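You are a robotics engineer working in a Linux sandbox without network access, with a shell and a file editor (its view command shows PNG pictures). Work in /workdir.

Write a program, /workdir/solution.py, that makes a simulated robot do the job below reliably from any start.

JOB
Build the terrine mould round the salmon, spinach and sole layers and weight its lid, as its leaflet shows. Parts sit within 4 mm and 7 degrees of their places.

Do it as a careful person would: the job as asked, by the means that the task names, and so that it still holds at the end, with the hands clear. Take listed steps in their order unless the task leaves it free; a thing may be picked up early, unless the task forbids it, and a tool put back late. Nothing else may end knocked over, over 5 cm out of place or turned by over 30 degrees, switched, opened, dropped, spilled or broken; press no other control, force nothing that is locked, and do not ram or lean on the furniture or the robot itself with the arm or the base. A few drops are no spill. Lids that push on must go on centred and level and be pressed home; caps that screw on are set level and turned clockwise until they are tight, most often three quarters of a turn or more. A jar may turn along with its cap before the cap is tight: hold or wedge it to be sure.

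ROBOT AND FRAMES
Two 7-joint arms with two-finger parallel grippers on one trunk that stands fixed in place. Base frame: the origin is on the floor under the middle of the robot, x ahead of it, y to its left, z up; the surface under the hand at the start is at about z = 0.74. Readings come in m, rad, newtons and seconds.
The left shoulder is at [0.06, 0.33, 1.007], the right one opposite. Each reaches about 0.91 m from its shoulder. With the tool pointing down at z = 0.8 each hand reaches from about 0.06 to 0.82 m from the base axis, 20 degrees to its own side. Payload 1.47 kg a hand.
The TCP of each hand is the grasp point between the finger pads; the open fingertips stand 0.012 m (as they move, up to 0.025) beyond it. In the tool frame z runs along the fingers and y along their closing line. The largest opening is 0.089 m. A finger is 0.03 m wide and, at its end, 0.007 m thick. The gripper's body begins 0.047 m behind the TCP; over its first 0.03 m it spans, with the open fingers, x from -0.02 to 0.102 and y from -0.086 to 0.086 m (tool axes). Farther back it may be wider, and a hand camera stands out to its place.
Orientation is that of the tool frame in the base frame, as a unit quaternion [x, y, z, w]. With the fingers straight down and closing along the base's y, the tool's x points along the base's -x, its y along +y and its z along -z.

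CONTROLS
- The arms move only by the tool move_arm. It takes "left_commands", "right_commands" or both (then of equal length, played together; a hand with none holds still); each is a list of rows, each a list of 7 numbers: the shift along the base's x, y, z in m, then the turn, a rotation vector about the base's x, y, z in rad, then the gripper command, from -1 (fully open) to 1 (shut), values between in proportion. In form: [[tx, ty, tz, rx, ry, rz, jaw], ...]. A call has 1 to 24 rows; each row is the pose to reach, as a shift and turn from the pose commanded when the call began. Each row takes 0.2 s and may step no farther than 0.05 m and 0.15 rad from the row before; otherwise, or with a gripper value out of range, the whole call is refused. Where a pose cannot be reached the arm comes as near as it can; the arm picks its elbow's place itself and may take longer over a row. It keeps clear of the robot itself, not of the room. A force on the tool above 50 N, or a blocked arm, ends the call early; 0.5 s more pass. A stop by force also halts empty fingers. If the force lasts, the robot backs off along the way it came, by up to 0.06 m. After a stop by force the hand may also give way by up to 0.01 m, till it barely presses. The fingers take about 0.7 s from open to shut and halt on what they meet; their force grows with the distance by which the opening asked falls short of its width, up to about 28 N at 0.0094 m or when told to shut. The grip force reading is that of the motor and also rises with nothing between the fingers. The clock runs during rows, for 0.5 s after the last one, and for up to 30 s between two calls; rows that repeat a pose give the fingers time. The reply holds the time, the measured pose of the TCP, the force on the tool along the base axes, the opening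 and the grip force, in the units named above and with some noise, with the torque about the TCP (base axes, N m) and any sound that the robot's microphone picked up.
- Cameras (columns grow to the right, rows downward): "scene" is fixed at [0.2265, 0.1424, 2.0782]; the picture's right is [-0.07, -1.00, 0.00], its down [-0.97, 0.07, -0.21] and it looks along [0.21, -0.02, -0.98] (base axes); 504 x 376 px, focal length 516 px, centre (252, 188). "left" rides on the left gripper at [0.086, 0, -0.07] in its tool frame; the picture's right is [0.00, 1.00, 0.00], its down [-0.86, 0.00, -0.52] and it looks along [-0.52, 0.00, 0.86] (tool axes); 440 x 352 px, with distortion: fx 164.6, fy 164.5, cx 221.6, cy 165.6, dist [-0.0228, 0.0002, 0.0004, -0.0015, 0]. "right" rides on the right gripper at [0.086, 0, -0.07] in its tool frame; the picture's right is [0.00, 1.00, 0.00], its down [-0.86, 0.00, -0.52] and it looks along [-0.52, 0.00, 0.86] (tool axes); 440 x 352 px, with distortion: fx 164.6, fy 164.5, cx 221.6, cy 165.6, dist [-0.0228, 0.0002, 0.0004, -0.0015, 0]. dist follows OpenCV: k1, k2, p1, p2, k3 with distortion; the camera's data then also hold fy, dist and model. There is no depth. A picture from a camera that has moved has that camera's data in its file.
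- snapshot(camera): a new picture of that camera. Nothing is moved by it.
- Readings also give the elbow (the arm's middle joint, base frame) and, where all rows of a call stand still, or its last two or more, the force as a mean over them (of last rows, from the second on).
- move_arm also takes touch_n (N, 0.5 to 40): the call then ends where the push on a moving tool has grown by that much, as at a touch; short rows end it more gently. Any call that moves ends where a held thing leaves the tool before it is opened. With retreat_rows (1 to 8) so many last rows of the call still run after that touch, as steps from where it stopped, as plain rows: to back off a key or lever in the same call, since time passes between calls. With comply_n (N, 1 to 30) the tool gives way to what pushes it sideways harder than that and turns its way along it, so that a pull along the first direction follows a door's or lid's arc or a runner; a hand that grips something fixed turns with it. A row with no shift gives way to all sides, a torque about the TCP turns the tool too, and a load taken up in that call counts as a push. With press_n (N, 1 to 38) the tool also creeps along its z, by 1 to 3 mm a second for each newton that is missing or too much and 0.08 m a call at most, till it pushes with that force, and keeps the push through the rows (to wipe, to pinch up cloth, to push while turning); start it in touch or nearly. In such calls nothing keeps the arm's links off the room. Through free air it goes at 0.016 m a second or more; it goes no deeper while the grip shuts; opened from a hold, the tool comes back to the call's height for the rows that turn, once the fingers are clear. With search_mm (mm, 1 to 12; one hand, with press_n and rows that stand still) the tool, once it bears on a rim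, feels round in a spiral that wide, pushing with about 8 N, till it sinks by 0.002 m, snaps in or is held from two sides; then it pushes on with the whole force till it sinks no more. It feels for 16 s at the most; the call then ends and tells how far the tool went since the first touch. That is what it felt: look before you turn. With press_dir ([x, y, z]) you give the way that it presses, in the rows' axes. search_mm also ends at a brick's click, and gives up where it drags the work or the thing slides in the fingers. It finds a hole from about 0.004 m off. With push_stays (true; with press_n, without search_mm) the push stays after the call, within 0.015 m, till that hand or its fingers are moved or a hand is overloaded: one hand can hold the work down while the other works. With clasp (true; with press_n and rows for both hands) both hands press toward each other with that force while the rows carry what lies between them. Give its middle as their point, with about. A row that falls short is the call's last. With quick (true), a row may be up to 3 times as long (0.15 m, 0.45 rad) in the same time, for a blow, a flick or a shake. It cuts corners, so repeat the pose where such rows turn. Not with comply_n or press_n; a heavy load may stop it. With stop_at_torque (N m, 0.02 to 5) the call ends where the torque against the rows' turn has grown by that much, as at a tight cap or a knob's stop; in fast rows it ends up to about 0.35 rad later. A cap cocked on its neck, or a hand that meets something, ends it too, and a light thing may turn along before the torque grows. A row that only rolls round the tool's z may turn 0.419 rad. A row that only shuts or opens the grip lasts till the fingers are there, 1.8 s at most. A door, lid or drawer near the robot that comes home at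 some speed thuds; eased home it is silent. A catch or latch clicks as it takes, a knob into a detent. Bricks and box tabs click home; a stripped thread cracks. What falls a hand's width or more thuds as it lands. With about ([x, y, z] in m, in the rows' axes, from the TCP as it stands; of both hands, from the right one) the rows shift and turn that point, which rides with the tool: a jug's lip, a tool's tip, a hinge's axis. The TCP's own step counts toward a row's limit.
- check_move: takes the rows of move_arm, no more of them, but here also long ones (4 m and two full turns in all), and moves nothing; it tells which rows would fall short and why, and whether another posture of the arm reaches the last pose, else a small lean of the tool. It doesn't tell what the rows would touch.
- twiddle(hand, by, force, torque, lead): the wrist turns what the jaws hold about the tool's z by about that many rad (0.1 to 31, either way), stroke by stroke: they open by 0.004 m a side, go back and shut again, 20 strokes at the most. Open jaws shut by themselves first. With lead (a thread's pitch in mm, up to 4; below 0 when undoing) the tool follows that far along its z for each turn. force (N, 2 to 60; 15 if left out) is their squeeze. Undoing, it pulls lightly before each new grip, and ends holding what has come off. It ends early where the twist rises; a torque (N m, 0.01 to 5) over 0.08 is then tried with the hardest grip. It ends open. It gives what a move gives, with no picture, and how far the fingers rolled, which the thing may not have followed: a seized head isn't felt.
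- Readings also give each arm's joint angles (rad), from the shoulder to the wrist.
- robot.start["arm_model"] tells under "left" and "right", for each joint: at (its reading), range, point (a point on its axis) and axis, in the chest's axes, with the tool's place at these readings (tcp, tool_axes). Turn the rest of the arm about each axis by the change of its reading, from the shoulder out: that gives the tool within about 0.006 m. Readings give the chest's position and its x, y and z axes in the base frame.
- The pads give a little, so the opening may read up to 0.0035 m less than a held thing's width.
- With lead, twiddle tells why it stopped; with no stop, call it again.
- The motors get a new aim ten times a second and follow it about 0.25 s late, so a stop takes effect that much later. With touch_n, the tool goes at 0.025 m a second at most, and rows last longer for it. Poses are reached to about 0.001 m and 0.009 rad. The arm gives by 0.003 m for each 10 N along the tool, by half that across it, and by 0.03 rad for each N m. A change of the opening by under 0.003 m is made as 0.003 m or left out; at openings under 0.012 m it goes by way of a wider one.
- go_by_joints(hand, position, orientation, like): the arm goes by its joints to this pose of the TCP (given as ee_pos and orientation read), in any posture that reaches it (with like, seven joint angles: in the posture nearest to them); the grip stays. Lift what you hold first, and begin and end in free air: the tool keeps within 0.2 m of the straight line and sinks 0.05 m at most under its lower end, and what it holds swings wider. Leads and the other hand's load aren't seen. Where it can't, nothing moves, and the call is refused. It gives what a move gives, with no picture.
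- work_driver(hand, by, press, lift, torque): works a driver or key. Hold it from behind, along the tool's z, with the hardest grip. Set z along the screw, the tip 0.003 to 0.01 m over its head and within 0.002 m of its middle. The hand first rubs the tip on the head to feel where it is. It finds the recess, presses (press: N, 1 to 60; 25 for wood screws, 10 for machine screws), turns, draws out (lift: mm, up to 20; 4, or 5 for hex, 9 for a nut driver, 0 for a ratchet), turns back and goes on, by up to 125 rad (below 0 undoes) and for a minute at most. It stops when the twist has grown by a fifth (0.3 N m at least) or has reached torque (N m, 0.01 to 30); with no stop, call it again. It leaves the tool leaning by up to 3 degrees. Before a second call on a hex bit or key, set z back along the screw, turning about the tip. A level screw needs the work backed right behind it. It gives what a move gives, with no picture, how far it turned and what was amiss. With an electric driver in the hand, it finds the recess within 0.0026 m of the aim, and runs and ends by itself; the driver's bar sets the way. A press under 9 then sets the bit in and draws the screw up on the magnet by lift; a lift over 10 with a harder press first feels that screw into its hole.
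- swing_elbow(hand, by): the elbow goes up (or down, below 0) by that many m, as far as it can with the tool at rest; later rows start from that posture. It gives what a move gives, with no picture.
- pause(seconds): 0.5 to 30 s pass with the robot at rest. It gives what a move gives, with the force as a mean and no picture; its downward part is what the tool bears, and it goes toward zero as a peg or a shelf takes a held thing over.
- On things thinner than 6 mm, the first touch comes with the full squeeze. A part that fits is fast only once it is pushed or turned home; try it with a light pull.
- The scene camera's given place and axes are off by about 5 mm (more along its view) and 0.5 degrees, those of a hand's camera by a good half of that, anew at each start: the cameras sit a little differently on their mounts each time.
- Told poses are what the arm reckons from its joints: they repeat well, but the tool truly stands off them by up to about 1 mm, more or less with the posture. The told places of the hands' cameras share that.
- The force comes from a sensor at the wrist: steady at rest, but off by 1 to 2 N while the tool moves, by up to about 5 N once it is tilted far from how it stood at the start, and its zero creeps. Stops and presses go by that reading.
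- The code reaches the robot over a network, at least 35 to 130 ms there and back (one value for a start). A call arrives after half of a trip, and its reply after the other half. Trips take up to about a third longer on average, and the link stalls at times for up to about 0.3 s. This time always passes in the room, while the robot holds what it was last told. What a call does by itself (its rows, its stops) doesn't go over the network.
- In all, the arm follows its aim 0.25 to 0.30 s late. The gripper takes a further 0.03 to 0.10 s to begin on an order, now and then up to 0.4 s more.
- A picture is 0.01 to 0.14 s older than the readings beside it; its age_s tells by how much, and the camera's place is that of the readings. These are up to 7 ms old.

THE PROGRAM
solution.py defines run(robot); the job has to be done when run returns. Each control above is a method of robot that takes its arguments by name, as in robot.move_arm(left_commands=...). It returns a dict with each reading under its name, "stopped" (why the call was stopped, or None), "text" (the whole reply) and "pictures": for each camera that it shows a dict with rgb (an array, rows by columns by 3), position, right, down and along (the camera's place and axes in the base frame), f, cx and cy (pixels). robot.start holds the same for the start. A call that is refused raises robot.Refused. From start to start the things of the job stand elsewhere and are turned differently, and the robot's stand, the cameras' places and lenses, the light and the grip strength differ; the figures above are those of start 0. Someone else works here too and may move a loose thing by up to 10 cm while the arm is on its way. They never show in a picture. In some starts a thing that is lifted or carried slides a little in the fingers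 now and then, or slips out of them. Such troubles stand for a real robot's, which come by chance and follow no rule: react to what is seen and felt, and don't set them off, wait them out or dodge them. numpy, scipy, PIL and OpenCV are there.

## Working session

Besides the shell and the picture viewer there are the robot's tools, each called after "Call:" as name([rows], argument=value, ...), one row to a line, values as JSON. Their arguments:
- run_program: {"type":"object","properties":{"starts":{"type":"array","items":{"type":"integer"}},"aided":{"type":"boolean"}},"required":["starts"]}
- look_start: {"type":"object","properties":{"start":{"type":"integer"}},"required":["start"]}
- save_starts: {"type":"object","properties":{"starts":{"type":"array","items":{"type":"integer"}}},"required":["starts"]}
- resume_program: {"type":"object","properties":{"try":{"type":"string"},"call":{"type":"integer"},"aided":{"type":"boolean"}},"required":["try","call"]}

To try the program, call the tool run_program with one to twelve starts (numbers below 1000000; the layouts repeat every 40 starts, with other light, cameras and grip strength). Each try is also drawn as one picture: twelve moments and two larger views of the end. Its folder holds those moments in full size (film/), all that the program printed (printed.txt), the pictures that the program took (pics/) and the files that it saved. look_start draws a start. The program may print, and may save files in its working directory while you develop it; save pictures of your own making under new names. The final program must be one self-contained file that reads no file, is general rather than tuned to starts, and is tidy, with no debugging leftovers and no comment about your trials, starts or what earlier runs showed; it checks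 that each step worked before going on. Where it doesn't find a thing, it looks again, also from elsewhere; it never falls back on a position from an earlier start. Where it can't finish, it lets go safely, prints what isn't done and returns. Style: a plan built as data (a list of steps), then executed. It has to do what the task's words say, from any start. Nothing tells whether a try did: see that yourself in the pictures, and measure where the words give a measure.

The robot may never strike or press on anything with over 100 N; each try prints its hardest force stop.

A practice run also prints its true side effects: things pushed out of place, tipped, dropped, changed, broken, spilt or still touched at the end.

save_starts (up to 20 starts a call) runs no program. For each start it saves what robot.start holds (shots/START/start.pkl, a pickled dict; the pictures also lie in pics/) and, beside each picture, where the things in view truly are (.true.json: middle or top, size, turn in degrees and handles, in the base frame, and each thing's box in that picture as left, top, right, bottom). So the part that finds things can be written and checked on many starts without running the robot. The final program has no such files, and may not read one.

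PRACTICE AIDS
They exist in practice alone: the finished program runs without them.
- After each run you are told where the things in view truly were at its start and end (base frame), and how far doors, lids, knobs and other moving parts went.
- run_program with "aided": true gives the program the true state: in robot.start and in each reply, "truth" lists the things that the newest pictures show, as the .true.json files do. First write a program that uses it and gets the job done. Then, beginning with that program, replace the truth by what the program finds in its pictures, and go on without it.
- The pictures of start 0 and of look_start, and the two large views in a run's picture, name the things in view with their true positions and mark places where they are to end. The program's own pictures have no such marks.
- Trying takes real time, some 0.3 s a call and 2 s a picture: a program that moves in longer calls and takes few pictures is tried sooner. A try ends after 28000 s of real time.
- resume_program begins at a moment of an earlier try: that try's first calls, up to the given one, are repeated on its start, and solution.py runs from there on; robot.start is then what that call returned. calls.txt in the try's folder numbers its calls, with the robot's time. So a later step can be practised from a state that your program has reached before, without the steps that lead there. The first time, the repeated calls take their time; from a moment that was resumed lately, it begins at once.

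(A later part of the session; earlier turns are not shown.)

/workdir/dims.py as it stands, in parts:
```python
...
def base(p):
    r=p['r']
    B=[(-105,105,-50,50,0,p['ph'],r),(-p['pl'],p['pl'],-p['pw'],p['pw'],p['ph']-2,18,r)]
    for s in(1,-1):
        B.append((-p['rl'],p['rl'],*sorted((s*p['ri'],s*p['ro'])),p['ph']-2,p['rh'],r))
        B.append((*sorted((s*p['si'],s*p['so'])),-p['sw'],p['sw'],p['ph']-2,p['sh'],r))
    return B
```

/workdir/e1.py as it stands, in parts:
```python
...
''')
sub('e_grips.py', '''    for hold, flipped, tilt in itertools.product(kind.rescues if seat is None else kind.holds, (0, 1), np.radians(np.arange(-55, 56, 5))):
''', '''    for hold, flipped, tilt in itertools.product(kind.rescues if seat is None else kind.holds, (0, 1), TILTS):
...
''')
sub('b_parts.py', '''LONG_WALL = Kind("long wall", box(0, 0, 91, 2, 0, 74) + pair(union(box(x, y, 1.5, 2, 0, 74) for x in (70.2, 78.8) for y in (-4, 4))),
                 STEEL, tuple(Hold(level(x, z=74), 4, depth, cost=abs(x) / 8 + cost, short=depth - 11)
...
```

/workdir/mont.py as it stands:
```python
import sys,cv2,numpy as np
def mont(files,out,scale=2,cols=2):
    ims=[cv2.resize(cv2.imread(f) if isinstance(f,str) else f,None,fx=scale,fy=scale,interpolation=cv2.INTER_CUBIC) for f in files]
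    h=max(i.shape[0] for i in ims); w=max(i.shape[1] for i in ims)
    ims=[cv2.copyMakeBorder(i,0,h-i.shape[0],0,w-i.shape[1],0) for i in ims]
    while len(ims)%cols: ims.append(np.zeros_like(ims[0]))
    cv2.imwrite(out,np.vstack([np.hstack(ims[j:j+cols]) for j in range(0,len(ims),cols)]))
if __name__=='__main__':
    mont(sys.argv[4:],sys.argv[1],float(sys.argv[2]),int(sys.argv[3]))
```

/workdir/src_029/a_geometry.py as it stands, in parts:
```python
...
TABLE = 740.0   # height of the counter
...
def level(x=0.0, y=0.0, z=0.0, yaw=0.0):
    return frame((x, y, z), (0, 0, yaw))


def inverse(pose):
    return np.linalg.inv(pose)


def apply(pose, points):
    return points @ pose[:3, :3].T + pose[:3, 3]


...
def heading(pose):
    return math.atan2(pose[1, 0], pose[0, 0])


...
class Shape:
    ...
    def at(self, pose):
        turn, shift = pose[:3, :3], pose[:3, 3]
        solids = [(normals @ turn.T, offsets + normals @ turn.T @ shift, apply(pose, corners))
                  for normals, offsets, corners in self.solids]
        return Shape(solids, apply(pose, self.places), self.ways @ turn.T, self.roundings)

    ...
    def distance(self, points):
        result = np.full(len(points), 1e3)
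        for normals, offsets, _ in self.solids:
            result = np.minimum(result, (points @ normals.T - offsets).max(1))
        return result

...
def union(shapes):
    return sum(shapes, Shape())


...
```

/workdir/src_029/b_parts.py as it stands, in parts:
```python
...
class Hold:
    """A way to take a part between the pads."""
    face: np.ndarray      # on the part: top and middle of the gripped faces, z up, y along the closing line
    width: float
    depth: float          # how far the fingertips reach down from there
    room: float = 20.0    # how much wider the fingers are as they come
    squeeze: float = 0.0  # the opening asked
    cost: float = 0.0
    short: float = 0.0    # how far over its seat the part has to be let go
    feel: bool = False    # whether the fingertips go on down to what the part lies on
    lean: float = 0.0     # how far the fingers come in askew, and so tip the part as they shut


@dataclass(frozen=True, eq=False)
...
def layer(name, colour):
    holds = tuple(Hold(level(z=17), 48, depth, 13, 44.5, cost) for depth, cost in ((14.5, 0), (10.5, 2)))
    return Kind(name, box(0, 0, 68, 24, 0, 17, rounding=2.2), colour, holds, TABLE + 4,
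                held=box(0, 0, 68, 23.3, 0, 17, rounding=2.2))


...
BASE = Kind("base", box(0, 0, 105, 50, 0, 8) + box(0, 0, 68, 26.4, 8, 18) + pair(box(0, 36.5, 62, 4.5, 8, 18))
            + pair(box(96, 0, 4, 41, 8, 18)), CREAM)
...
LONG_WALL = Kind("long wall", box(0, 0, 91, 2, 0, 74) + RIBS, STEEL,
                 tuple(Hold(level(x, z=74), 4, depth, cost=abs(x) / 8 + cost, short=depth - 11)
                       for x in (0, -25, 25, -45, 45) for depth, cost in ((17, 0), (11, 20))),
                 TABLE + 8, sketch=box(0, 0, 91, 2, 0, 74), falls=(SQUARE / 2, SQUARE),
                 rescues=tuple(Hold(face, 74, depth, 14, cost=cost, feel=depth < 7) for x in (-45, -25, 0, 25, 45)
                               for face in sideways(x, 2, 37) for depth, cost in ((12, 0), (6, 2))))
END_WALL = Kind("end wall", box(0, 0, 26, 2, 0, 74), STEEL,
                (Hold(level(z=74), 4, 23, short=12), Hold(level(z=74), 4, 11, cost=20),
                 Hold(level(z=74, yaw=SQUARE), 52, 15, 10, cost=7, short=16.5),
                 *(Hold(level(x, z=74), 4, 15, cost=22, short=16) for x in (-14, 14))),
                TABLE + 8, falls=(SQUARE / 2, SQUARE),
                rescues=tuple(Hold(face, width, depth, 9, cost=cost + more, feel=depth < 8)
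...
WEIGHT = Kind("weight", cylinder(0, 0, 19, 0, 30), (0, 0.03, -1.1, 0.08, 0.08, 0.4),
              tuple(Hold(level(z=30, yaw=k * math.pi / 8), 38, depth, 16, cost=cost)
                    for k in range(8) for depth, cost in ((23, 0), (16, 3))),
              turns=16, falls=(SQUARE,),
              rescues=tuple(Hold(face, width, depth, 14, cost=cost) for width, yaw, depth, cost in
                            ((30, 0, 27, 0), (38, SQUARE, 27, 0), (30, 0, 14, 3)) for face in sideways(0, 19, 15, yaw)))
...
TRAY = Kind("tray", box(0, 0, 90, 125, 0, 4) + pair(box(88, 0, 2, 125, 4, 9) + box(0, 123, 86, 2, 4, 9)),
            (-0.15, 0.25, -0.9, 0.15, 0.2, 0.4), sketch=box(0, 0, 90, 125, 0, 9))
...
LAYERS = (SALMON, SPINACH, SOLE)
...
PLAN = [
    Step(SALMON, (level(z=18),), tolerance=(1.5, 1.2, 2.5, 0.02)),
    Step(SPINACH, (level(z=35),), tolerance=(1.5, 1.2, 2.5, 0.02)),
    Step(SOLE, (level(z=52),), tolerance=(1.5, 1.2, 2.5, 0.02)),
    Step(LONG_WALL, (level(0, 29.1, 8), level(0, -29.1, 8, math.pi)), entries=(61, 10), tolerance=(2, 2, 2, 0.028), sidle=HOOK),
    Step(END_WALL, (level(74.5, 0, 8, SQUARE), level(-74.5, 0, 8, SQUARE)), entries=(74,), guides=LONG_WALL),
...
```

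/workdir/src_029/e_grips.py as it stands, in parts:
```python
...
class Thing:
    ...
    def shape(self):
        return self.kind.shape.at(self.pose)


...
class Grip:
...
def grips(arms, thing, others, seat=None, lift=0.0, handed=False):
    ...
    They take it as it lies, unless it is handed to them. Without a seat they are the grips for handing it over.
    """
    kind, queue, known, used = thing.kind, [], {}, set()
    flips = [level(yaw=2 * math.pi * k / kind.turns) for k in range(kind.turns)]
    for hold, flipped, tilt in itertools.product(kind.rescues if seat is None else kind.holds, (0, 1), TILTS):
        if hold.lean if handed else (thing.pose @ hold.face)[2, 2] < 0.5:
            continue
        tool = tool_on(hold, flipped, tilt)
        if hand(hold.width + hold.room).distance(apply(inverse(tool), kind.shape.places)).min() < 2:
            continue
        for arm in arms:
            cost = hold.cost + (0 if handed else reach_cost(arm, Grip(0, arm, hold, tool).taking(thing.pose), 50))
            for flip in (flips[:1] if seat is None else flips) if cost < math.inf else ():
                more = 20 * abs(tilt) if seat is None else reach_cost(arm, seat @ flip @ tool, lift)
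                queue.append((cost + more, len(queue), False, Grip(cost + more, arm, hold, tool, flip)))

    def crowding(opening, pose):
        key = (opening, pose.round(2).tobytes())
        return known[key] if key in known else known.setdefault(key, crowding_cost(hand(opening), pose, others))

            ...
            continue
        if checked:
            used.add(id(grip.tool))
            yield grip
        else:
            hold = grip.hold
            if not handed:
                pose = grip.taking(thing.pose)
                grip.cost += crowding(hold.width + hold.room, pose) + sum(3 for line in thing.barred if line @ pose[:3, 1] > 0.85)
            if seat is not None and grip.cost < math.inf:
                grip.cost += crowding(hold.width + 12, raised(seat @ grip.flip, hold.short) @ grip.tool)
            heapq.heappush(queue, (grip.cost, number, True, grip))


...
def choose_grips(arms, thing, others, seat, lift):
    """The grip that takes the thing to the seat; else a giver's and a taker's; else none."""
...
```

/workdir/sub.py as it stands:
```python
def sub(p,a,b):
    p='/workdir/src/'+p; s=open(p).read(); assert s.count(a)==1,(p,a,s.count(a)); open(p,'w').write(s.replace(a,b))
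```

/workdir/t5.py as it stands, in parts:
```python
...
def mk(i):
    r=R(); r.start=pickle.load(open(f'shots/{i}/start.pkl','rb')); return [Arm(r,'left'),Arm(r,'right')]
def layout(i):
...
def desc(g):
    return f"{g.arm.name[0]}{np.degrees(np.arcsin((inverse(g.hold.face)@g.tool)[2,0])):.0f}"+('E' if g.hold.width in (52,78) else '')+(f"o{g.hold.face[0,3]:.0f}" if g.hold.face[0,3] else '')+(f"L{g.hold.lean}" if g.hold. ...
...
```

Call:
run_program(starts=[230,231,232,233,234,235,236,237,238,239])

```text
start 230: the program ran to its end; ended at 635 s after 263 calls; force stops 0; side effects: none; picture: runs/030_start230/film.png
truly, at the start (base frame, m): mould base middle [0.655, -0.019, 0.749], turned -86.0 degrees; long wall middle [0.61, 0.261, 0.785], turned -84.0 degrees; end wall middle [0.558, 0.301, 0.785], turned -84.0 degrees; wall clamp middle [0.466, 0.29, 0.749], turned -152.0 degrees; long wall middle [0.658, 0.266, 0.785], turned -84.0 degrees; end wall middle [0.567, 0.211, 0.785], turned -84.0 degrees; wall clamp middle [0.746, 0.14, 0.757], turned -53.0 degrees; salmon layer middle [0.566, -0.278, 0.752], turned -92.0 degrees; spinach layer middle [0.644, -0.281, 0.752], turned -92.0 degrees; sole layer middle [0.488, -0.275, 0.752], turned -92.0 degrees; press lid middle [0.473, -0.05, 0.759], turned -65.0 degrees; press weight middle [0.755, -0.102, 0.755], turned 0.0 degrees; press weight middle [0.551, 0.069, 0.755], turned -150.0 degrees; fillet tray middle [0.566, -0.278, 0.744], turned -92.0 degrees; draining rack middle [0.586, 0.259, 0.75], turned -84.0 degrees; wire rack middle [0.506, 0.49, 0.755], turned -90.0 degrees
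truly, at the end (base frame, m): mould base middle [0.655, -0.019, 0.749], turned -86.0 degrees; long wall middle [0.61, 0.261, 0.785], turned -84.0 degrees; end wall middle [0.558, 0.301, 0.785], turned -84.0 degrees; wall clamp middle [0.466, 0.29, 0.749], turned -152.0 degrees; long wall middle [0.658, 0.266, 0.785], turned -84.0 degrees; end wall middle [0.567, 0.211, 0.785], turned -84.0 degrees; wall clamp middle [0.746, 0.14, 0.757], turned -53.0 degrees; salmon layer middle [0.654, -0.018, 0.766], turned -86.0 degrees; spinach layer middle [0.547, -0.288, 0.752], turned -98.0 degrees; sole layer middle [0.488, -0.275, 0.752], turned -92.0 degrees; press lid middle [0.473, -0.05, 0.759], turned -65.0 degrees; press weight middle [0.755, -0.102, 0.755], turned 0.0 degrees; press weight middle [0.551, 0.069, 0.755], turned -150.0 degrees; wire rack middle [0.506, 0.49, 0.755], turned -90.0 degrees; wood chip cup middle [0.474, 0.637, 0.75], turned -90.0 degrees; spirit burner middle [0.556, 0.637, 0.758], turned -90.0 degrees
Once more: the spinach layer is not where it was
Once more: no grip takes the spinach layer to its place
Once more: no grip takes the spinach layer to its place
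Once more: no grip takes the spinach layer to its place
Once more: no grip takes the spinach layer to its place
Once more: no grip takes the spinach layer to its place
Once more: no grip takes the spinach layer to its place
Once more: no grip takes the spinach layer to its place
Once more: no grip takes the spinach layer to its place
Once more: no grip takes the spinach layer to its place
Stopped, as the spinach layer does not get to its place. Not done: spinach layer, sole layer, long wall, end wall, clamp, lid, weight

start 231: the program ran to its end; ended at 668 s after 399 calls; force stops 0; side effects: none; picture: runs/030_start231/film.png
truly, at the start (base frame, m): mould base middle [0.588, -0.034, 0.749], turned -87.0 degrees; long wall middle [0.559, 0.233, 0.785], turned -93.0 degrees; end wall middle [0.514, 0.281, 0.785], turned -93.0 degrees; wall clamp middle [0.69, 0.167, 0.757], turned -31.0 degrees; long wall middle [0.607, 0.23, 0.785], turned -93.0 degrees; end wall middle [0.509, 0.191, 0.785], turned -93.0 degrees; wall clamp middle [0.384, 0.171, 0.757], turned -130.0 degrees; salmon layer middle [0.598, -0.269, 0.752], turned -97.0 degrees; spinach layer middle [0.675, -0.278, 0.752], turned -97.0 degrees; sole layer middle [0.52, -0.26, 0.752], turned -97.0 degrees; press lid middle [0.418, 0.025, 0.759], turned -68.0 degrees; press weight middle [0.715, 0.066, 0.755], turned 24.0 degrees; press weight middle [0.728, -0.068, 0.755], turned -125.0 degrees; draining rack middle [0.535, 0.234, 0.75], turned -93.0 degrees; fillet tray middle [0.598, -0.269, 0.744], turned -97.0 degrees; wire rack middle [0.456, 0.49, 0.755], turned -90.0 degrees
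truly, at the end (base frame, m): mould base middle [0.588, -0.034, 0.749], turned -87.0 degrees; long wall middle [0.559, -0.036, 0.785], turned 93.0 degrees; end wall middle [0.584, 0.04, 0.785], turned -177.0 degrees; wall clamp middle [0.592, -0.109, 0.817], turned -87.0 degrees; long wall middle [0.617, -0.033, 0.785], turned -87.0 degrees; end wall middle [0.592, -0.109, 0.785], turned -177.0 degrees; wall clamp middle [0.585, 0.04, 0.817], turned -86.0 degrees; press lid middle [0.589, -0.033, 0.827], turned -87.0 degrees; press weight middle [0.591, -0.07, 0.833], turned -55.0 degrees; press weight middle [0.588, 0.005, 0.833], turned 170.0 degrees; wire rack middle [0.456, 0.49, 0.755], turned -90.0 degrees; spirit burner middle [0.506, 0.637, 0.758], turned -90.0 degrees; drip plate middle [0.616, 0.495, 0.757], turned -90.0 degrees; draining rack middle [0.535, 0.234, 0.75], turned -93.0 degrees; fillet tray middle [0.598, -0.269, 0.744], turned -97.0 degrees; sardine middle [0.433, 0.773, 0.752], turned -90.0 degrees
The mould is built.

start 232: the program ran to its end; ended at 703 s after 411 calls; force stops 0; side effects: none; picture: runs/030_start232/film.png
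truly, at the start (base frame, m): mould base middle [0.542, -0.092, 0.749], turned -87.0 degrees; long wall middle [0.533, 0.173, 0.785], turned -84.0 degrees; end wall middle [0.481, 0.213, 0.785], turned -84.0 degrees; wall clamp middle [0.336, 0.154, 0.757], turned 132.0 degrees; long wall middle [0.581, 0.177, 0.785], turned -84.0 degrees; end wall middle [0.489, 0.123, 0.785], turned -84.0 degrees; wall clamp middle [0.645, -0.105, 0.757], turned 158.0 degrees; salmon layer middle [0.478, -0.316, 0.752], turned -92.0 degrees; spinach layer middle [0.556, -0.319, 0.752], turned -92.0 degrees; sole layer middle [0.4, -0.312, 0.752], turned -92.0 degrees; press lid middle [0.417, -0.077, 0.759], turned 72.0 degrees; press weight middle [0.666, -0.223, 0.755], turned 70.0 degrees; press weight middle [0.756, 0.104, 0.755], turned 13.0 degrees; fillet tray middle [0.478, -0.316, 0.744], turned -92.0 degrees; draining rack middle [0.509, 0.17, 0.75], turned -84.0 degrees
truly, at the end (base frame, m): mould base middle [0.542, -0.092, 0.749], turned -87.0 degrees; long wall middle [0.513, -0.094, 0.785], turned 93.0 degrees; end wall middle [0.545, -0.167, 0.785], turned -177.0 degrees; wall clamp middle [0.545, -0.166, 0.817], turned 93.0 degrees; long wall middle [0.571, -0.091, 0.785], turned -87.0 degrees; end wall middle [0.538, -0.018, 0.785], turned -177.0 degrees; wall clamp middle [0.538, -0.018, 0.817], turned -87.0 degrees; press lid middle [0.542, -0.092, 0.827], turned 93.0 degrees; press weight middle [0.544, -0.13, 0.833], turned 13.0 degrees; press weight middle [0.54, -0.054, 0.833], turned 91.0 degrees; wire rack middle [0.406, 0.44, 0.755], turned -90.0 degrees; wood chip cup middle [0.374, 0.587, 0.75], turned -90.0 degrees; spirit burner middle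 [0.456, 0.587, 0.758], turned -90.0 degrees; drip plate middle [0.566, 0.445, 0.757], turned -90.0 degrees; fillet tray middle [0.478, -0.316, 0.744], turned -92.0 degrees; smoker stand middle [0.586, 0.685, 0.777], turned -90.0 degrees
The mould is built.

start 233: the program ran to its end; ended at 727 s after 429 calls; force stops 0; side effects: none; picture: runs/030_start233/film.png
truly, at the start (base frame, m): mould base middle [0.657, -0.145, 0.749], turned -40.0 degrees; long wall middle [0.62, 0.115, 0.785], turned -90.0 degrees; end wall middle [0.572, 0.16, 0.785], turned -90.0 degrees; wall clamp middle [0.727, 0.169, 0.757], turned -7.0 degrees; long wall middle [0.668, 0.115, 0.785], turned -90.0 degrees; end wall middle [0.572, 0.07, 0.785], turned -90.0 degrees; wall clamp middle [0.45, -0.017, 0.757], turned -37.0 degrees; salmon layer middle [0.675, -0.365, 0.752], turned -90.0 degrees; spinach layer middle [0.753, -0.364, 0.752], turned -90.0 degrees; sole layer middle [0.597, -0.365, 0.752], turned -90.0 degrees; press lid middle [0.472, -0.138, 0.759], turned 62.0 degrees; press weight middle [0.754, 0.07, 0.755], turned -146.0 degrees; press weight middle [0.743, 0.004, 0.755], turned -109.0 degrees; draining rack middle [0.596, 0.115, 0.75], turned -90.0 degrees; wire rack middle [0.506, 0.39, 0.755], turned -90.0 degrees; drip plate middle [0.666, 0.395, 0.757], turned -90.0 degrees
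truly, at the end (base frame, m): mould base middle [0.657, -0.145, 0.749], turned -40.0 degrees; long wall middle [0.638, -0.167, 0.785], turned -40.0 degrees; end wall middle [0.713, -0.193, 0.785], turned -131.0 degrees; wall clamp middle [0.6, -0.097, 0.817], turned 140.0 degrees; long wall middle [0.676, -0.123, 0.785], turned -40.0 degrees; end wall middle [0.599, -0.098, 0.785], turned -131.0 degrees; wall clamp middle [0.714, -0.193, 0.817], turned 139.0 degrees; sole layer middle [0.657, -0.145, 0.8], turned -40.0 degrees; press lid middle [0.657, -0.144, 0.827], turned 140.0 degrees; press weight middle [0.63, -0.12, 0.833], turned -179.0 degrees; press weight middle [0.686, -0.169, 0.833], turned -142.0 degrees; wood chip cup middle [0.474, 0.537, 0.75], turned -90.0 degrees; wire rack middle [0.506, 0.39, 0.755], turned -90.0 degrees; spirit burner middle [0.556, 0.537, 0.758], turned -90.0 degrees; sardine middle [0.483, 0.673, 0.752], turned -90.0 degrees; sardine tray middle [0.511, 0.673, 0.744], turned -90.0 degrees
Once more: the lid is not where it was
The mould is built.

start 234: the program ran to its end; ended at 692 s after 406 calls; force stops 0; side effects: none; picture: runs/030_start234/film.png
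truly, at the start (base frame, m): mould base middle [0.534, 0.002, 0.749], turned -88.0 degrees; long wall middle [0.589, 0.262, 0.785], turned -100.0 degrees; end wall middle [0.55, 0.315, 0.785], turned -100.0 degrees; wall clamp middle [0.407, 0.324, 0.757], turned -32.0 degrees; long wall middle [0.636, 0.254, 0.785], turned -100.0 degrees; end wall middle [0.534, 0.227, 0.785], turned -100.0 degrees; wall clamp middle [0.419, 0.127, 0.757], turned -175.0 degrees; salmon layer middle [0.518, -0.227, 0.752], turned -87.0 degrees; spinach layer middle [0.596, -0.223, 0.752], turned -87.0 degrees; sole layer middle [0.44, -0.23, 0.752], turned -87.0 degrees; press lid middle [0.396, -0.011, 0.759], turned -141.0 degrees; press weight middle [0.683, 0.056, 0.755], turned -124.0 degrees; press weight middle [0.66, -0.012, 0.755], turned -173.0 degrees; draining rack middle [0.565, 0.267, 0.75], turned -100.0 degrees; fillet tray middle [0.518, -0.227, 0.744], turned -87.0 degrees; drip plate middle [0.566, 0.545, 0.757], turned -90.0 degrees
truly, at the end (base frame, m): mould base middle [0.534, 0.002, 0.749], turned -88.0 degrees; long wall middle [0.562, 0.003, 0.785], turned -88.0 degrees; end wall middle [0.536, -0.072, 0.785], turned -178.0 degrees; wall clamp middle [0.536, -0.072, 0.817], turned 92.0 degrees; long wall middle [0.505, 0.002, 0.785], turned 91.0 degrees; end wall middle [0.532, 0.077, 0.785], turned -178.0 degrees; wall clamp middle [0.532, 0.077, 0.817], turned -88.0 degrees; press lid middle [0.534, 0.002, 0.827], turned -88.0 degrees; press weight middle [0.534, -0.035, 0.833], turned 155.0 degrees; press weight middle [0.533, 0.04, 0.833], turned -74.0 degrees; wire rack middle [0.406, 0.54, 0.755], turned -90.0 degrees; drip plate middle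 [0.566, 0.545, 0.757], turned -90.0 degrees; press ram middle [0.561, -0.678, 0.789], turned -90.0 degrees; draining rack middle [0.565, 0.267, 0.75], turned -100.0 degrees; fillet tray middle [0.518, -0.227, 0.744], turned -87.0 degrees; strainer basket middle [0.681, -0.634, 0.781], turned -90.0 degrees
The mould is built.

start 235: the program ran to its end; ended at 701 s after 402 calls; force stops 0; side effects: none; picture: runs/030_start235/film.png
truly, at the start (base frame, m): mould base middle [0.499, -0.14, 0.749], turned -88.0 degrees; long wall middle [0.491, 0.103, 0.785], turned -87.0 degrees; end wall middle [0.441, 0.145, 0.785], turned -87.0 degrees; wall clamp middle [0.409, 0.238, 0.757], turned 106.0 degrees; long wall middle [0.539, 0.105, 0.785], turned -87.0 degrees; end wall middle [0.446, 0.055, 0.785], turned -87.0 degrees; wall clamp middle [0.349, 0.053, 0.761], turned 130.0 degrees; salmon layer middle [0.532, -0.377, 0.752], turned -88.0 degrees; spinach layer middle [0.61, -0.374, 0.752], turned -88.0 degrees; sole layer middle [0.454, -0.38, 0.752], turned -88.0 degrees; press lid middle [0.366, -0.189, 0.759], turned -76.0 degrees; press weight middle [0.7, -0.176, 0.755], turned 170.0 degrees; press weight middle [0.59, -0.043, 0.755], turned -84.0 degrees; draining rack middle [0.467, 0.101, 0.75], turned -87.0 degrees; fillet tray middle [0.532, -0.377, 0.744], turned -88.0 degrees
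truly, at the end (base frame, m): mould base middle [0.499, -0.14, 0.749], turned -88.0 degrees; long wall middle [0.47, -0.141, 0.785], turned 91.0 degrees; end wall middle [0.501, -0.215, 0.785], turned -178.0 degrees; wall clamp middle [0.501, -0.215, 0.817], turned -88.0 degrees; long wall middle [0.528, -0.14, 0.785], turned -88.0 degrees; end wall middle [0.497, -0.066, 0.785], turned -178.0 degrees; wall clamp middle [0.497, -0.066, 0.817], turned -88.0 degrees; press lid middle [0.5, -0.14, 0.827], turned -89.0 degrees; press weight middle [0.501, -0.178, 0.833], turned 89.0 degrees; press weight middle [0.5, -0.102, 0.833], turned -164.0 degrees; wood chip cup middle [0.374, 0.537, 0.75], turned -90.0 degrees; wire rack middle [0.406, 0.39, 0.755], turned -90.0 degrees; spirit burner middle [0.456, 0.537, 0.758], turned -90.0 degrees; fillet tray middle [0.532, -0.377, 0.744], turned -88.0 degrees; drip plate middle [0.566, 0.395, 0.757], turned -90.0 degrees; sardine middle [0.383, 0.673, 0.752], turned -90.0 degrees
The mould is built.

start 236: the program ran to its end; ended at 878 s after 461 calls; force stops 0; side effects: none; picture: runs/030_start236/film.png
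truly, at the start (base frame, m): mould base middle [0.609, -0.024, 0.749], turned -92.0 degrees; long wall middle [0.648, 0.24, 0.785], turned -92.0 degrees; end wall middle [0.602, 0.287, 0.785], turned -92.0 degrees; wall clamp middle [0.466, 0.104, 0.757], turned -29.0 degrees; long wall middle [0.696, 0.239, 0.785], turned -92.0 degrees; end wall middle [0.599, 0.197, 0.785], turned -92.0 degrees; wall clamp middle [0.463, 0.245, 0.757], turned -164.0 degrees; salmon layer middle [0.654, -0.258, 0.752], turned -85.0 degrees; spinach layer middle [0.731, -0.251, 0.752], turned -85.0 degrees; sole layer middle [0.576, -0.265, 0.752], turned -85.0 degrees; press lid middle [0.481, -0.037, 0.759], turned 91.0 degrees; press weight middle [0.809, 0.152, 0.755], turned 13.0 degrees; press weight middle [0.706, -0.113, 0.755], turned -114.0 degrees; draining rack middle [0.624, 0.241, 0.75], turned -92.0 degrees; fillet tray middle [0.654, -0.258, 0.744], turned -85.0 degrees; wire rack middle [0.506, 0.49, 0.755], turned -90.0 degrees
truly, at the end (base frame, m): mould base middle [0.609, -0.024, 0.749], turned -92.0 degrees; long wall middle [0.579, -0.023, 0.785], turned -92.0 degrees; end wall middle [0.606, -0.098, 0.785], turned 177.0 degrees; wall clamp middle [0.605, -0.098, 0.817], turned 88.0 degrees; long wall middle [0.637, -0.025, 0.785], turned -92.0 degrees; end wall middle [0.612, 0.05, 0.785], turned 177.0 degrees; wall clamp middle [0.612, 0.05, 0.817], turned -93.0 degrees; press lid middle [0.609, -0.024, 0.827], turned 87.0 degrees; press weight middle [0.61, 0.013, 0.833], turned 77.0 degrees; press weight middle [0.606, -0.062, 0.833], turned -18.0 degrees; wire rack middle [0.506, 0.49, 0.755], turned -90.0 degrees; wood chip cup middle [0.474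, 0.637, 0.75], turned -90.0 degrees; spirit burner middle [0.556, 0.637, 0.758], turned -90.0 degrees; drip plate middle [0.666, 0.495, 0.757], turned -90.0 degrees; draining rack middle [0.624, 0.241, 0.75], turned -92.0 degrees; sardine tray middle [0.511, 0.773, 0.744], turned -90.0 degrees
Once more: the left arm was stopped: stopped in row 5 (left hand): the held thing left the tool; the commanded pose is now the measured one
Once more: the right arm was stopped: stopped in row 4 (right hand): the held thing left the tool; the commanded pose is now the measured one
The mould is built.

start 237: the program ran to its end; ended at 754 s after 430 calls; force stops 0; side effects: none; picture: runs/030_start237/film.png
truly, at the start (base frame, m): mould base middle [0.649, 0.039, 0.749], turned -88.0 degrees; long wall middle [0.62, 0.265, 0.785], turned -90.0 degrees; end wall middle [0.572, 0.31, 0.785], turned -90.0 degrees; wall clamp middle [0.438, 0.149, 0.757], turned 168.0 degrees; long wall middle [0.668, 0.265, 0.785], turned -90.0 degrees; end wall middle [0.572, 0.22, 0.785], turned -90.0 degrees; wall clamp middle [0.741, 0.166, 0.757], turned 163.0 degrees; salmon layer middle [0.566, -0.208, 0.752], turned -81.0 degrees; spinach layer middle [0.643, -0.196, 0.752], turned -81.0 degrees; sole layer middle [0.489, -0.22, 0.752], turned -81.0 degrees; press lid middle [0.53, 0.027, 0.759], turned 110.0 degrees; press weight middle [0.77, -0.103, 0.755], turned -95.0 degrees; press weight middle [0.773, 0.02, 0.755], turned -29.0 degrees; draining rack middle [0.596, 0.265, 0.75], turned -90.0 degrees; fillet tray middle [0.566, -0.208, 0.744], turned -81.0 degrees
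truly, at the end (base frame, m): mould base middle [0.649, 0.039, 0.749], turned -88.0 degrees; long wall middle [0.62, 0.038, 0.785], turned 92.0 degrees; end wall middle [0.652, -0.036, 0.785], turned -178.0 degrees; wall clamp middle [0.652, -0.035, 0.817], turned -88.0 degrees; long wall middle [0.678, 0.04, 0.785], turned -88.0 degrees; end wall middle [0.647, 0.113, 0.785], turned -178.0 degrees; wall clamp middle [0.647, 0.114, 0.817], turned 92.0 degrees; press lid middle [0.649, 0.041, 0.827], turned 92.0 degrees; press weight middle [0.65, 0.004, 0.833], turned -24.0 degrees; press weight middle [0.648, 0.079, 0.833], turned 71.0 degrees; wire rack middle [0.506, 0.54, 0.755], turned -90.0 degrees; wood chip cup middle [0.474, 0.687, 0.75], turned -90.0 degrees; spirit burner middle [0.556, 0.687, 0.758], turned -90.0 degrees; draining rack middle [0.596, 0.265, 0.75], turned -90.0 degrees; drip plate middle [0.666, 0.545, 0.757], turned -90.0 degrees; fillet tray middle [0.566, -0.208, 0.744], turned -81.0 degrees
Once more: the weight is not where it was
The mould is built.

start 238: the program ran to its end; ended at 865 s after 490 calls; force stops 0; side effects: none; picture: runs/030_start238/film.png
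truly, at the start (base frame, m): mould base middle [0.519, -0.142, 0.749], turned -84.0 degrees; long wall middle [0.455, 0.103, 0.785], turned -89.0 degrees; end wall middle [0.407, 0.147, 0.785], turned -89.0 degrees; wall clamp middle [0.605, 0.128, 0.757], turned 43.0 degrees; long wall middle [0.503, 0.103, 0.785], turned -89.0 degrees; end wall middle [0.408, 0.057, 0.785], turned -89.0 degrees; wall clamp middle [0.279, 0.141, 0.757], turned 133.0 degrees; salmon layer middle [0.421, -0.367, 0.752], turned -89.0 degrees; spinach layer middle [0.499, -0.365, 0.752], turned -89.0 degrees; sole layer middle [0.343, -0.368, 0.752], turned -89.0 degrees; press lid middle [0.401, -0.183, 0.759], turned 78.0 degrees; press weight middle [0.62, 0.046, 0.755], turned 131.0 degrees; press weight middle [0.69, -0.357, 0.755], turned -31.0 degrees; fillet tray middle [0.421, -0.367, 0.744], turned -89.0 degrees; draining rack middle [0.431, 0.102, 0.75], turned -89.0 degrees; fish terrine leaflet middle [0.766, -0.091, 0.873], turned -88.0 degrees
truly, at the end (base frame, m): mould base middle [0.519, -0.142, 0.749], turned -84.0 degrees; long wall middle [0.49, -0.145, 0.785], turned 96.0 degrees; end wall middle [0.526, -0.217, 0.785], turned -175.0 degrees; wall clamp middle [0.512, -0.068, 0.817], turned -85.0 degrees; long wall middle [0.548, -0.14, 0.785], turned -84.0 degrees; end wall middle [0.512, -0.068, 0.785], turned -175.0 degrees; wall clamp middle [0.527, -0.216, 0.817], turned -84.0 degrees; press lid middle [0.519, -0.143, 0.827], turned 96.0 degrees; press weight middle [0.524, -0.179, 0.833], turned 50.0 degrees; press weight middle [0.516, -0.106, 0.833], turned 95.0 degrees; spirit burner middle [0.406, 0.537, 0.758], turned -90.0 degrees; wood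 chip cup middle [0.324, 0.537, 0.75], turned -90.0 degrees; wire rack middle [0.356, 0.39, 0.755], turned -90.0 degrees; fillet tray middle [0.421, -0.367, 0.744], turned -89.0 degrees; drip plate middle [0.516, 0.395, 0.757], turned -90.0 degrees; sardine middle [0.333, 0.673, 0.752], turned -90.0 degrees
Once more: the spinach layer is not where it was
Once more: the right arm was stopped: stopped in row 4 (right hand): the held thing left the tool; the commanded pose is now the measured one
The mould is built.

start 239: the program ran to its end; ended at 702 s after 430 calls; force stops 0; side effects: none; picture: runs/030_start239/film.png
truly, at the start (base frame, m): mould base middle [0.652, -0.136, 0.749], turned -94.0 degrees; long wall middle [0.671, 0.134, 0.785], turned -83.0 degrees; end wall middle [0.618, 0.172, 0.785], turned -83.0 degrees; wall clamp middle [0.461, 0.179, 0.757], turned 68.0 degrees; long wall middle [0.719, 0.14, 0.785], turned -83.0 degrees; end wall middle [0.63, 0.083, 0.785], turned -83.0 degrees; wall clamp middle [0.517, 0.012, 0.757], turned -4.0 degrees; salmon layer middle [0.619, -0.352, 0.752], turned -91.0 degrees; spinach layer middle [0.697, -0.354, 0.752], turned -91.0 degrees; sole layer middle [0.541, -0.35, 0.752], turned -91.0 degrees; press lid middle [0.485, -0.159, 0.759], turned -3.0 degrees; press weight middle [0.763, -0.047, 0.755], turned -130.0 degrees; press weight middle [0.507, -0.072, 0.755], turned -162.0 degrees; draining rack middle [0.648, 0.13, 0.75], turned -83.0 degrees; wire rack middle [0.506, 0.39, 0.755], turned -90.0 degrees; fillet tray middle [0.619, -0.352, 0.744], turned -91.0 degrees
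truly, at the end (base frame, m): mould base middle [0.652, -0.136, 0.749], turned -94.0 degrees; long wall middle [0.681, -0.138, 0.785], turned -94.0 degrees; end wall middle [0.658, -0.061, 0.785], turned 176.0 degrees; wall clamp middle [0.646, -0.21, 0.817], turned 86.0 degrees; long wall middle [0.623, -0.133, 0.785], turned -94.0 degrees; end wall middle [0.647, -0.21, 0.785], turned 176.0 degrees; wall clamp middle [0.657, -0.061, 0.817], turned 86.0 degrees; sole layer middle [0.652, -0.136, 0.8], turned -93.0 degrees; press lid middle [0.652, -0.136, 0.827], turned -94.0 degrees; press weight middle [0.654, -0.099, 0.833], turned -22.0 degrees; press weight middle [0.649, -0.174, 0.833], turned 156.0 degrees; wood chip cup middle [0.474, 0.537, 0.75], turned -90.0 degrees; wire rack middle [0.506, 0.39, 0.755], turned -90.0 degrees; spirit burner middle [0.556, 0.537, 0.758], turned -90.0 degrees; fillet tray middle [0.619, -0.352, 0.744], turned -91.0 degrees; drip plate middle [0.666, 0.395, 0.757], turned -90.0 degrees
The mould is built.
```

```bash
cd /workdir && cat t9.py; cat t5.py; ls runs/030_start230/pics | tail -4; python3 - <<'E'
import cv2,glob,numpy as np
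fs=sorted(glob.glob('/workdir/runs/030_start230/pics/*.png'))[-3:]
cv2.imwrite('/workdir/v/a.png',np.hstack([cv2.imread(f) for f in fs]))
E
grep -E 'TROUBLE|^locate.*end|sight end|CHOOSE end' runs/027_start203/log.txt | cut -c1-140
```

```text
import t5,sys
from t5 import *
lay=t5.layout
def job(a):
    i,dx,dy=a
    def jl(i):
        T=lay(i)
        for t in T: t.pose=level(dx,dy)@t.pose
        return T
    t5.layout=jl
    return f'{dx:3d},{dy:3d} '+t5.one(i)
if __name__=='__main__':
    from multiprocessing import Pool
    for l in Pool(2).imap(job,[(i,dx,dy) for i in map(int,sys.argv[1:]) for dx,dy in ((4,3),(4,-3),(12,0))]): print(l,flush=True)
from dev import *
import tab
class R: pass
def mk(i):
    r=R(); r.start=pickle.load(open(f'shots/{i}/start.pkl','rb')); return [Arm(r,'left'),Arm(r,'right')]
def layout(i):
    T=load7(i)[2] if i in L7 else tab.things(i)
    out=[]
    for t in T:
        if t['name'] in KN:
            p=true_pose(t)
            if t['tilt']>50: p=level(*p[:2,3],746,np.radians(-152+90))@frame(turn=(math.pi/2,0,0))@level(z=-17)
            if t['tilt']==6: p=raised(p,4)
            out.append(Thing(KN[t['name']],p))
    return out
def desc(g):
    return f"{g.arm.name[0]}{np.degrees(np.arcsin((inverse(g.hold.face)@g.tool)[2,0])):.0f}"+('E' if g.hold.width in (52,78) else '')+(f"o{g.hold.face[0,3]:.0f}" if g.hold.face[0,3] else '')+(f"L{g.hold.lean}" if g.hold.lean else '')+(f"({g.cost:.0f})" if g.cost>5 else '')
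def one(i):
    arms=mk(i); things=layout(i); base=[t for t in things if t.kind is BASE][0]; t0=time.time(); line=f'{i:2d} '
    for st in PLAN:
        ts=[t for t in things if t.kind is st.kind]
        if len(ts)<len(st.places): line+='? |'; continue
        res=[]
        for perm in itertools.permutations(st.places):
            gs=[choose_grips(arms,t,[o for o in things if o is not t],base.pose@p,max(st.entries,default=0)+14) for t,p in zip(ts,perm)]
            res.append((sum(effort(g) for g in gs),gs,perm))
        _,gs,perm=min(res,key=lambda r:r[0])
        for t,g,p in zip(ts,gs,perm):
            line+=('>'.join(map(desc,g)) or 'NONE')+' '
            t.pose=base.pose@p
        line+='|'
    return line.replace('-0 ','0 ')+' %.0f'%(time.time()-t0)
if __name__=='__main__':
    from multiprocessing import Pool
    for l in Pool(2).imap(one,list(map(int,sys.argv[1:])) or range(40)): print(l,flush=True)
299_right.json
299_right.png
301_right.json
301_right.png
CHOOSE end wall [470.8 359.9 748.5] [-74.5   0.    8. ] left cost 0.9 tilt 0 depth 23 lean 0.0 at [ 0.  0. 74.]
sight end wall [470.6 360.2 748.5] [-0.1  0.3  0. ] [ -0.1  -0.  -13.8] 0.61
sight end wall [470.8 360.2 748.5] [ 0.1  0.  -0. ] [-0.3 -0.1 -3.3] 0.53
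CHOOSE end wall [470.8 269.9 748.3] [74.5  0.   8. ] left cost 0.9 tilt 0 depth 23 lean 0.0 at [ 0.  0. 74.]
sight end wall [470.6 269.9 748.3] [-0.2  0.   0. ] [ -0.   -0.  -25.6] 0.41
TROUBLE the end wall is not where it was
locate end wall [470.9 269.8 784.7] tilt 0 90 0.64
CHOOSE end wall [470.6 269.7 747.7] [74.5  0.   8. ] left cost 0.9 tilt 0 depth 23 lean 0.0 at [ 0.  0. 74.]
sight end wall [470.7 270.9 747.7] [0.  1.2 0.1] [ 17.7  -0.3 -29.7] 0.7
sight end wall [471.  270.9 748. ] [0.3 0.  0.3] [-3.9 -1.5  9.8] 0.63
```

View /workdir/v/a.png

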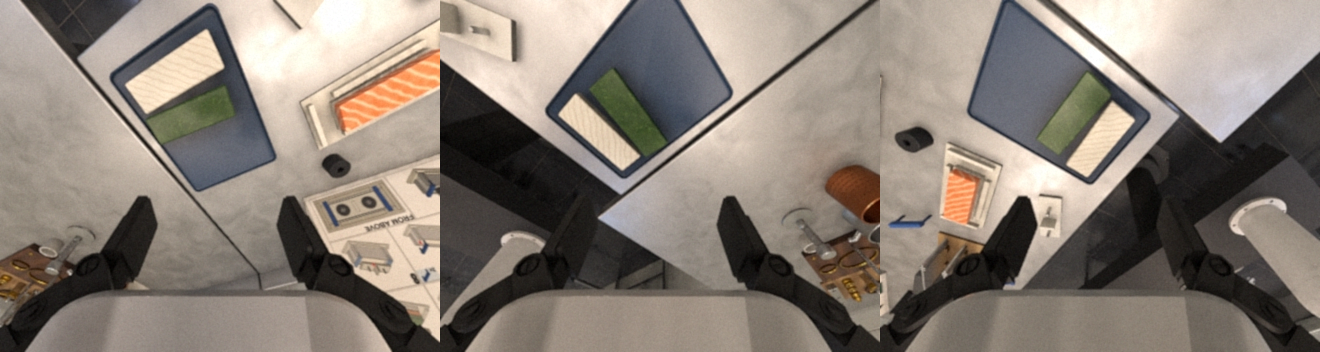

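```bash
cd /workdir && cat > e2.py <<'E'
from sub import sub
sub('b_parts.py', '''    holds = tuple(Hold(level(z=17), 48, depth, 13, 44.5, cost) for depth, cost in ((14.5, 0), (10.5, 2)))
''', '''    holds = tuple(Hold(level(z=17), 48, depth, room, 44.5, cost + more, shove=shove) for depth, cost in ((14.5, 0), (10.5, 2))
                  for room, shove, more in ((13, 0, 0), (8, 0, 0.6), (4.5, 0, 1.1), (2.5, 0, 1.6), (2.5, 5, 8)))
''')
sub('b_parts.py', '''    lean: float = 0.0     # how far the fingers come in askew, and so tip the part as they shut
''', '''    lean: float = 0.0     # how far the fingers come in askew, and so tip the part as they shut
    shove: float = 0.0    # how far a finger may push aside what lies next to the part
''')
sub('e_grips.py', '''kind.shape.places)).min() < 2:''', '''kind.shape.places)).min() < min(hold.room / 3, 2):''')
sub('e_grips.py', '''                grip.cost += crowding(hold.width + hold.room, pose) + sum(3 for line in thing.barred if line @ pose[:3, 1] > 0.85)
''', '''                grip.cost += crowding(hold.width + hold.room - 2 * hold.shove, pose)
                grip.cost += sum(3 for line in thing.barred if line @ pose[:3, 1] > 0.85)
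''')
E
python3 e2.py && python3 build.py && cat > t10.py <<'E'
# planner on things moved by 5..10 cm to a free place
import t5,sys
from t5 import *
def one(a):
    i,seed=a; rng=np.random.default_rng(seed*100+i)
    arms=mk(i); things=layout(i); base=[t for t in things if t.kind is BASE][0]; out=[]
    tray=[t for t in things if t.kind is TRAY]
    for st in PLAN:
        ts=[t for t in things if t.kind is st.kind]
        if len(ts)<len(st.places): continue
        free=list(st.places)
        for t in ts:
            others=[o for o in things if o is not t]
            keep=t.pose
            for k in range(3 if st.kind not in (LONG_WALL,END_WALL) else 0):
                for _ in range(300):
                    d,a=rng.uniform(50,100),rng.uniform(0,2*np.pi)
                    p=level(keep[0,3]+d*np.cos(a),keep[1,3]+d*np.sin(a),keep[2,3] if st.kind in LAYERS else TABLE,heading(keep)+rng.uniform(-1,1)*(0.12 if st.kind in LAYERS else 0.3))
                    pts=apply(p,t.kind.shape.places)
                    if st.kind in LAYERS and (not tray or (abs(apply(inverse(tray[0].pose),pts)[:,:2])>(85,120)).any()): continue
                    obst=union(o.shape for o in others if not (st.kind in LAYERS and o.kind is TRAY))
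                    if min(obst.distance(pts).min(),t.kind.shape.at(p).distance(obst.places).min())<3: continue
                    t.pose=p
                    gs=[choose_grips(arms,t,others,base.pose@pl,max(st.entries,default=0)+14) for pl in free]
                    g=min(gs,key=effort)
                    out.append((i,st.kind.name,p[:2,3].round(),round(np.degrees(heading(p))),'>'.join(desc(x)+f' room{x.hold.room} sh{x.hold.shove} d{x.hold.depth}' for x in g) or 'NONE'))
                    break
                else: break
            t.pose=base.pose@free.pop(0)
    return out
if __name__=='__main__':
    from multiprocessing import Pool
    import collections
    n=collections.Counter()
    for l in Pool(2).imap(one,[(i,s) for s in range(int(sys.argv[1])) for i in range(40)]):
        for r in l:
            n[r[1]]+=1
            if 'NONE' in r[4] or '>' in r[4] or 'layer' in r[1] and 'room13' not in r[4] and 'room8' not in r[4]: print(*r,flush=True)
    print(n)
E
time OMP_NUM_THREADS=1 timeout 560 python3 t10.py 1
```

```text
1314 lines
2 spinach layer [ 611. -355.] -97 r0 room4.5 sh0 d14.5
4 lid [884.  61.] 102 NONE
18 spinach layer [ 500. -223.] -93 r0 room2.5 sh0 d14.5
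21 weight [810.  36.] -22 NONE
26 spinach layer [ 656. -227.] -79 r-10 room4.5 sh0 d14.5
26 weight [763.  47.] 176 NONE
27 spinach layer [ 504. -174.] -97 l0 room2.5 sh0 d14.5
real	9m20.019s
user	0m0.843s
sys	0m0.191s
```

```bash
cd /workdir && cat > t11.py <<'E'
import t5,sys
from t5 import *
import dev
def case(i,xy,holds):
    arms=mk(i); things=layout(i); base=[t for t in things if t.kind is BASE][0]
    for st in PLAN[:-1]:
        for t,p in zip([t for t in things if t.kind is st.kind],st.places): t.pose=base.pose@p
    ws=[t for t in things if t.kind is WEIGHT]
    t=min(ws,key=lambda t:np.linalg.norm(t.pose[:2,3]-xy)); t.pose=level(*xy,TABLE)
    o=[w for w in ws if w is not t][0]
    for placed in (0,1):
        if placed: o.pose=base.pose@PLAN[-1].places[0]
        t.kind=replace(WEIGHT,holds=holds)
        t0=time.time()
        gs=[choose_grips(arms,t,[o for o in things if o is not t],base.pose@pl,34) for pl in PLAN[-1].places[placed:]]
        g=min(gs,key=effort)
        print(i,xy,placed,'>'.join(desc(x)+f' d{x.hold.depth}' for x in g) or 'NONE',round(time.time()-t0),flush=True)
for extra in ((),((9,8),)):
    holds=tuple(Hold(level(z=30, yaw=k * math.pi / 8), 38, depth, 16, cost=cost) for k in range(8) for depth, cost in ((23, 0), (16, 3))+extra)
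    for i,xy in ((21,(810,36)),(26,(763,47))): case(i,xy,holds)
E
OMP_NUM_THREADS=1 timeout 500 python3 t11.py
```

```text
21 (810, 36) 0 NONE 3
21 (810, 36) 1 NONE 2
26 (763, 47) 0 l10(9) d16 5
26 (763, 47) 1 NONE 3
21 (810, 36) 0 l25(13) d9 4
21 (810, 36) 1 l25(14) d9 2
26 (763, 47) 0 l10(9) d16 6
26 (763, 47) 1 l10(15) d9 4
```

```bash
cd /workdir && python3 - <<'E'
from sub import sub
sub('b_parts.py','for k in range(8) for depth, cost in ((23, 0), (16, 3))),','for k in range(8) for depth, cost in ((23, 0), (16, 3), (9, 8))),')
E
python3 build.py; cat x_inject.py | head -50
```

```text
1314 lines
_carry = Job.carry
_todo = [END_WALL, CLAMP, WEIGHT]
def carry2(self, thing, grip, goal):
    if thing.kind in _todo:
        _todo.remove(thing.kind); arm = grip.arm
        rng = np.random.default_rng(int(abs(thing.pose[0, 3]) * 1e3))
        arm.lift(20, 7); arm.lift(rng.uniform(65, 90) if thing.kind in (END_WALL, LONG_WALL) else rng.uniform(25, 50), 20)
        way = unit((np.array([500, 0]) - arm.pose[:2, 3])) * (rng.uniform(0, 70) if thing.kind is not CLAMP else 20)
        if thing.kind is LONG_WALL: way = np.array([-100, -30])
        turn = rng.choice([-1, 1]) * (0.7 if thing.kind is WEIGHT else 0.45)
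        arm.move(level(*way, 25 * (thing.kind is WEIGHT)) @ arm.aimed @ frame(turn=(turn, -0.75 * (thing.kind is WEIGHT), 0)))
        arm.set_opening(arm.opening + 14); arm.lift(30, 15)
        LOG('INJECTED', thing.kind.name)
        raise Trouble('dev drop')
    _carry(self, thing, grip, goal)
Job.carry = carry2
```

Call:
run_program(starts=[230])

```text
start 230: the program ran to its end; ended at 709 s after 416 calls; force stops 0; side effects: none; picture: runs/031_start230/film.png
truly, at the start (base frame, m): mould base middle [0.655, -0.019, 0.749], turned -86.0 degrees; long wall middle [0.61, 0.261, 0.785], turned -84.0 degrees; end wall middle [0.558, 0.301, 0.785], turned -84.0 degrees; wall clamp middle [0.466, 0.29, 0.749], turned -152.0 degrees; long wall middle [0.658, 0.266, 0.785], turned -84.0 degrees; end wall middle [0.567, 0.211, 0.785], turned -84.0 degrees; wall clamp middle [0.746, 0.14, 0.757], turned -53.0 degrees; salmon layer middle [0.566, -0.278, 0.752], turned -92.0 degrees; spinach layer middle [0.644, -0.281, 0.752], turned -92.0 degrees; sole layer middle [0.488, -0.275, 0.752], turned -92.0 degrees; press lid middle [0.473, -0.05, 0.759], turned -65.0 degrees; press weight middle [0.755, -0.102, 0.755], turned 0.0 degrees; press weight middle [0.551, 0.069, 0.755], turned -150.0 degrees; fillet tray middle [0.566, -0.278, 0.744], turned -92.0 degrees; draining rack middle [0.586, 0.259, 0.75], turned -84.0 degrees; wire rack middle [0.506, 0.49, 0.755], turned -90.0 degrees
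truly, at the end (base frame, m): mould base middle [0.655, -0.019, 0.749], turned -86.0 degrees; long wall middle [0.626, -0.022, 0.785], turned 94.0 degrees; end wall middle [0.661, -0.094, 0.785], turned -176.0 degrees; wall clamp middle [0.66, -0.094, 0.817], turned -86.0 degrees; long wall middle [0.684, -0.017, 0.785], turned 94.0 degrees; end wall middle [0.649, 0.055, 0.785], turned -175.0 degrees; wall clamp middle [0.65, 0.055, 0.817], turned -86.0 degrees; press lid middle [0.654, -0.019, 0.827], turned -86.0 degrees; press weight middle [0.657, -0.057, 0.833], turned 117.0 degrees; press weight middle [0.652, 0.018, 0.833], turned 131.0 degrees; wire rack middle [0.506, 0.49, 0.755], turned -90.0 degrees; wood chip cup middle [0.474, 0.637, 0.75], turned -90.0 degrees; spirit burner middle [0.556, 0.637, 0.758], turned -90.0 degrees; fillet tray middle [0.566, -0.278, 0.744], turned -92.0 degrees; drip plate middle [0.666, 0.495, 0.757], turned -90.0 degrees; draining rack middle [0.586, 0.259, 0.75], turned -84.0 degrees
The mould is built.
```

```bash
cd /workdir && sed -n '70,100p' runs/030_start230/calls.txt | cut -c1-150; ls runs/030_start230
```

```text
70 147.4 s move_arm
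71 149.0 s move_arm
72 150.2 s move_arm
73 151.6 s move_arm
74 153.2 s move_arm
75 158.5 s go_by_joints
76 158.5 s snapshot
77 162.6 s move_arm
78 162.7 s snapshot
79 166.7 s move_arm
80 166.7 s snapshot
81 168.3 s move_arm
82 172.9 s go_by_joints
83 172.9 s snapshot
84 176.9 s move_arm
85 177.0 s snapshot
86 181.0 s move_arm
87 181.0 s snapshot
88 189.4 s move_arm
89 194.0 s go_by_joints
90 194.0 s snapshot
91 198.0 s move_arm
92 198.0 s snapshot
93 202.0 s move_arm
94 202.1 s snapshot
95 203.5 s move_arm
96 208.1 s go_by_joints
97 208.1 s snapshot
98 212.1 s move_arm
99 212.2 s snapshot
100 216.2 s move_arm
calls.txt
film
film.png
pics
printed.txt
solution.py
```

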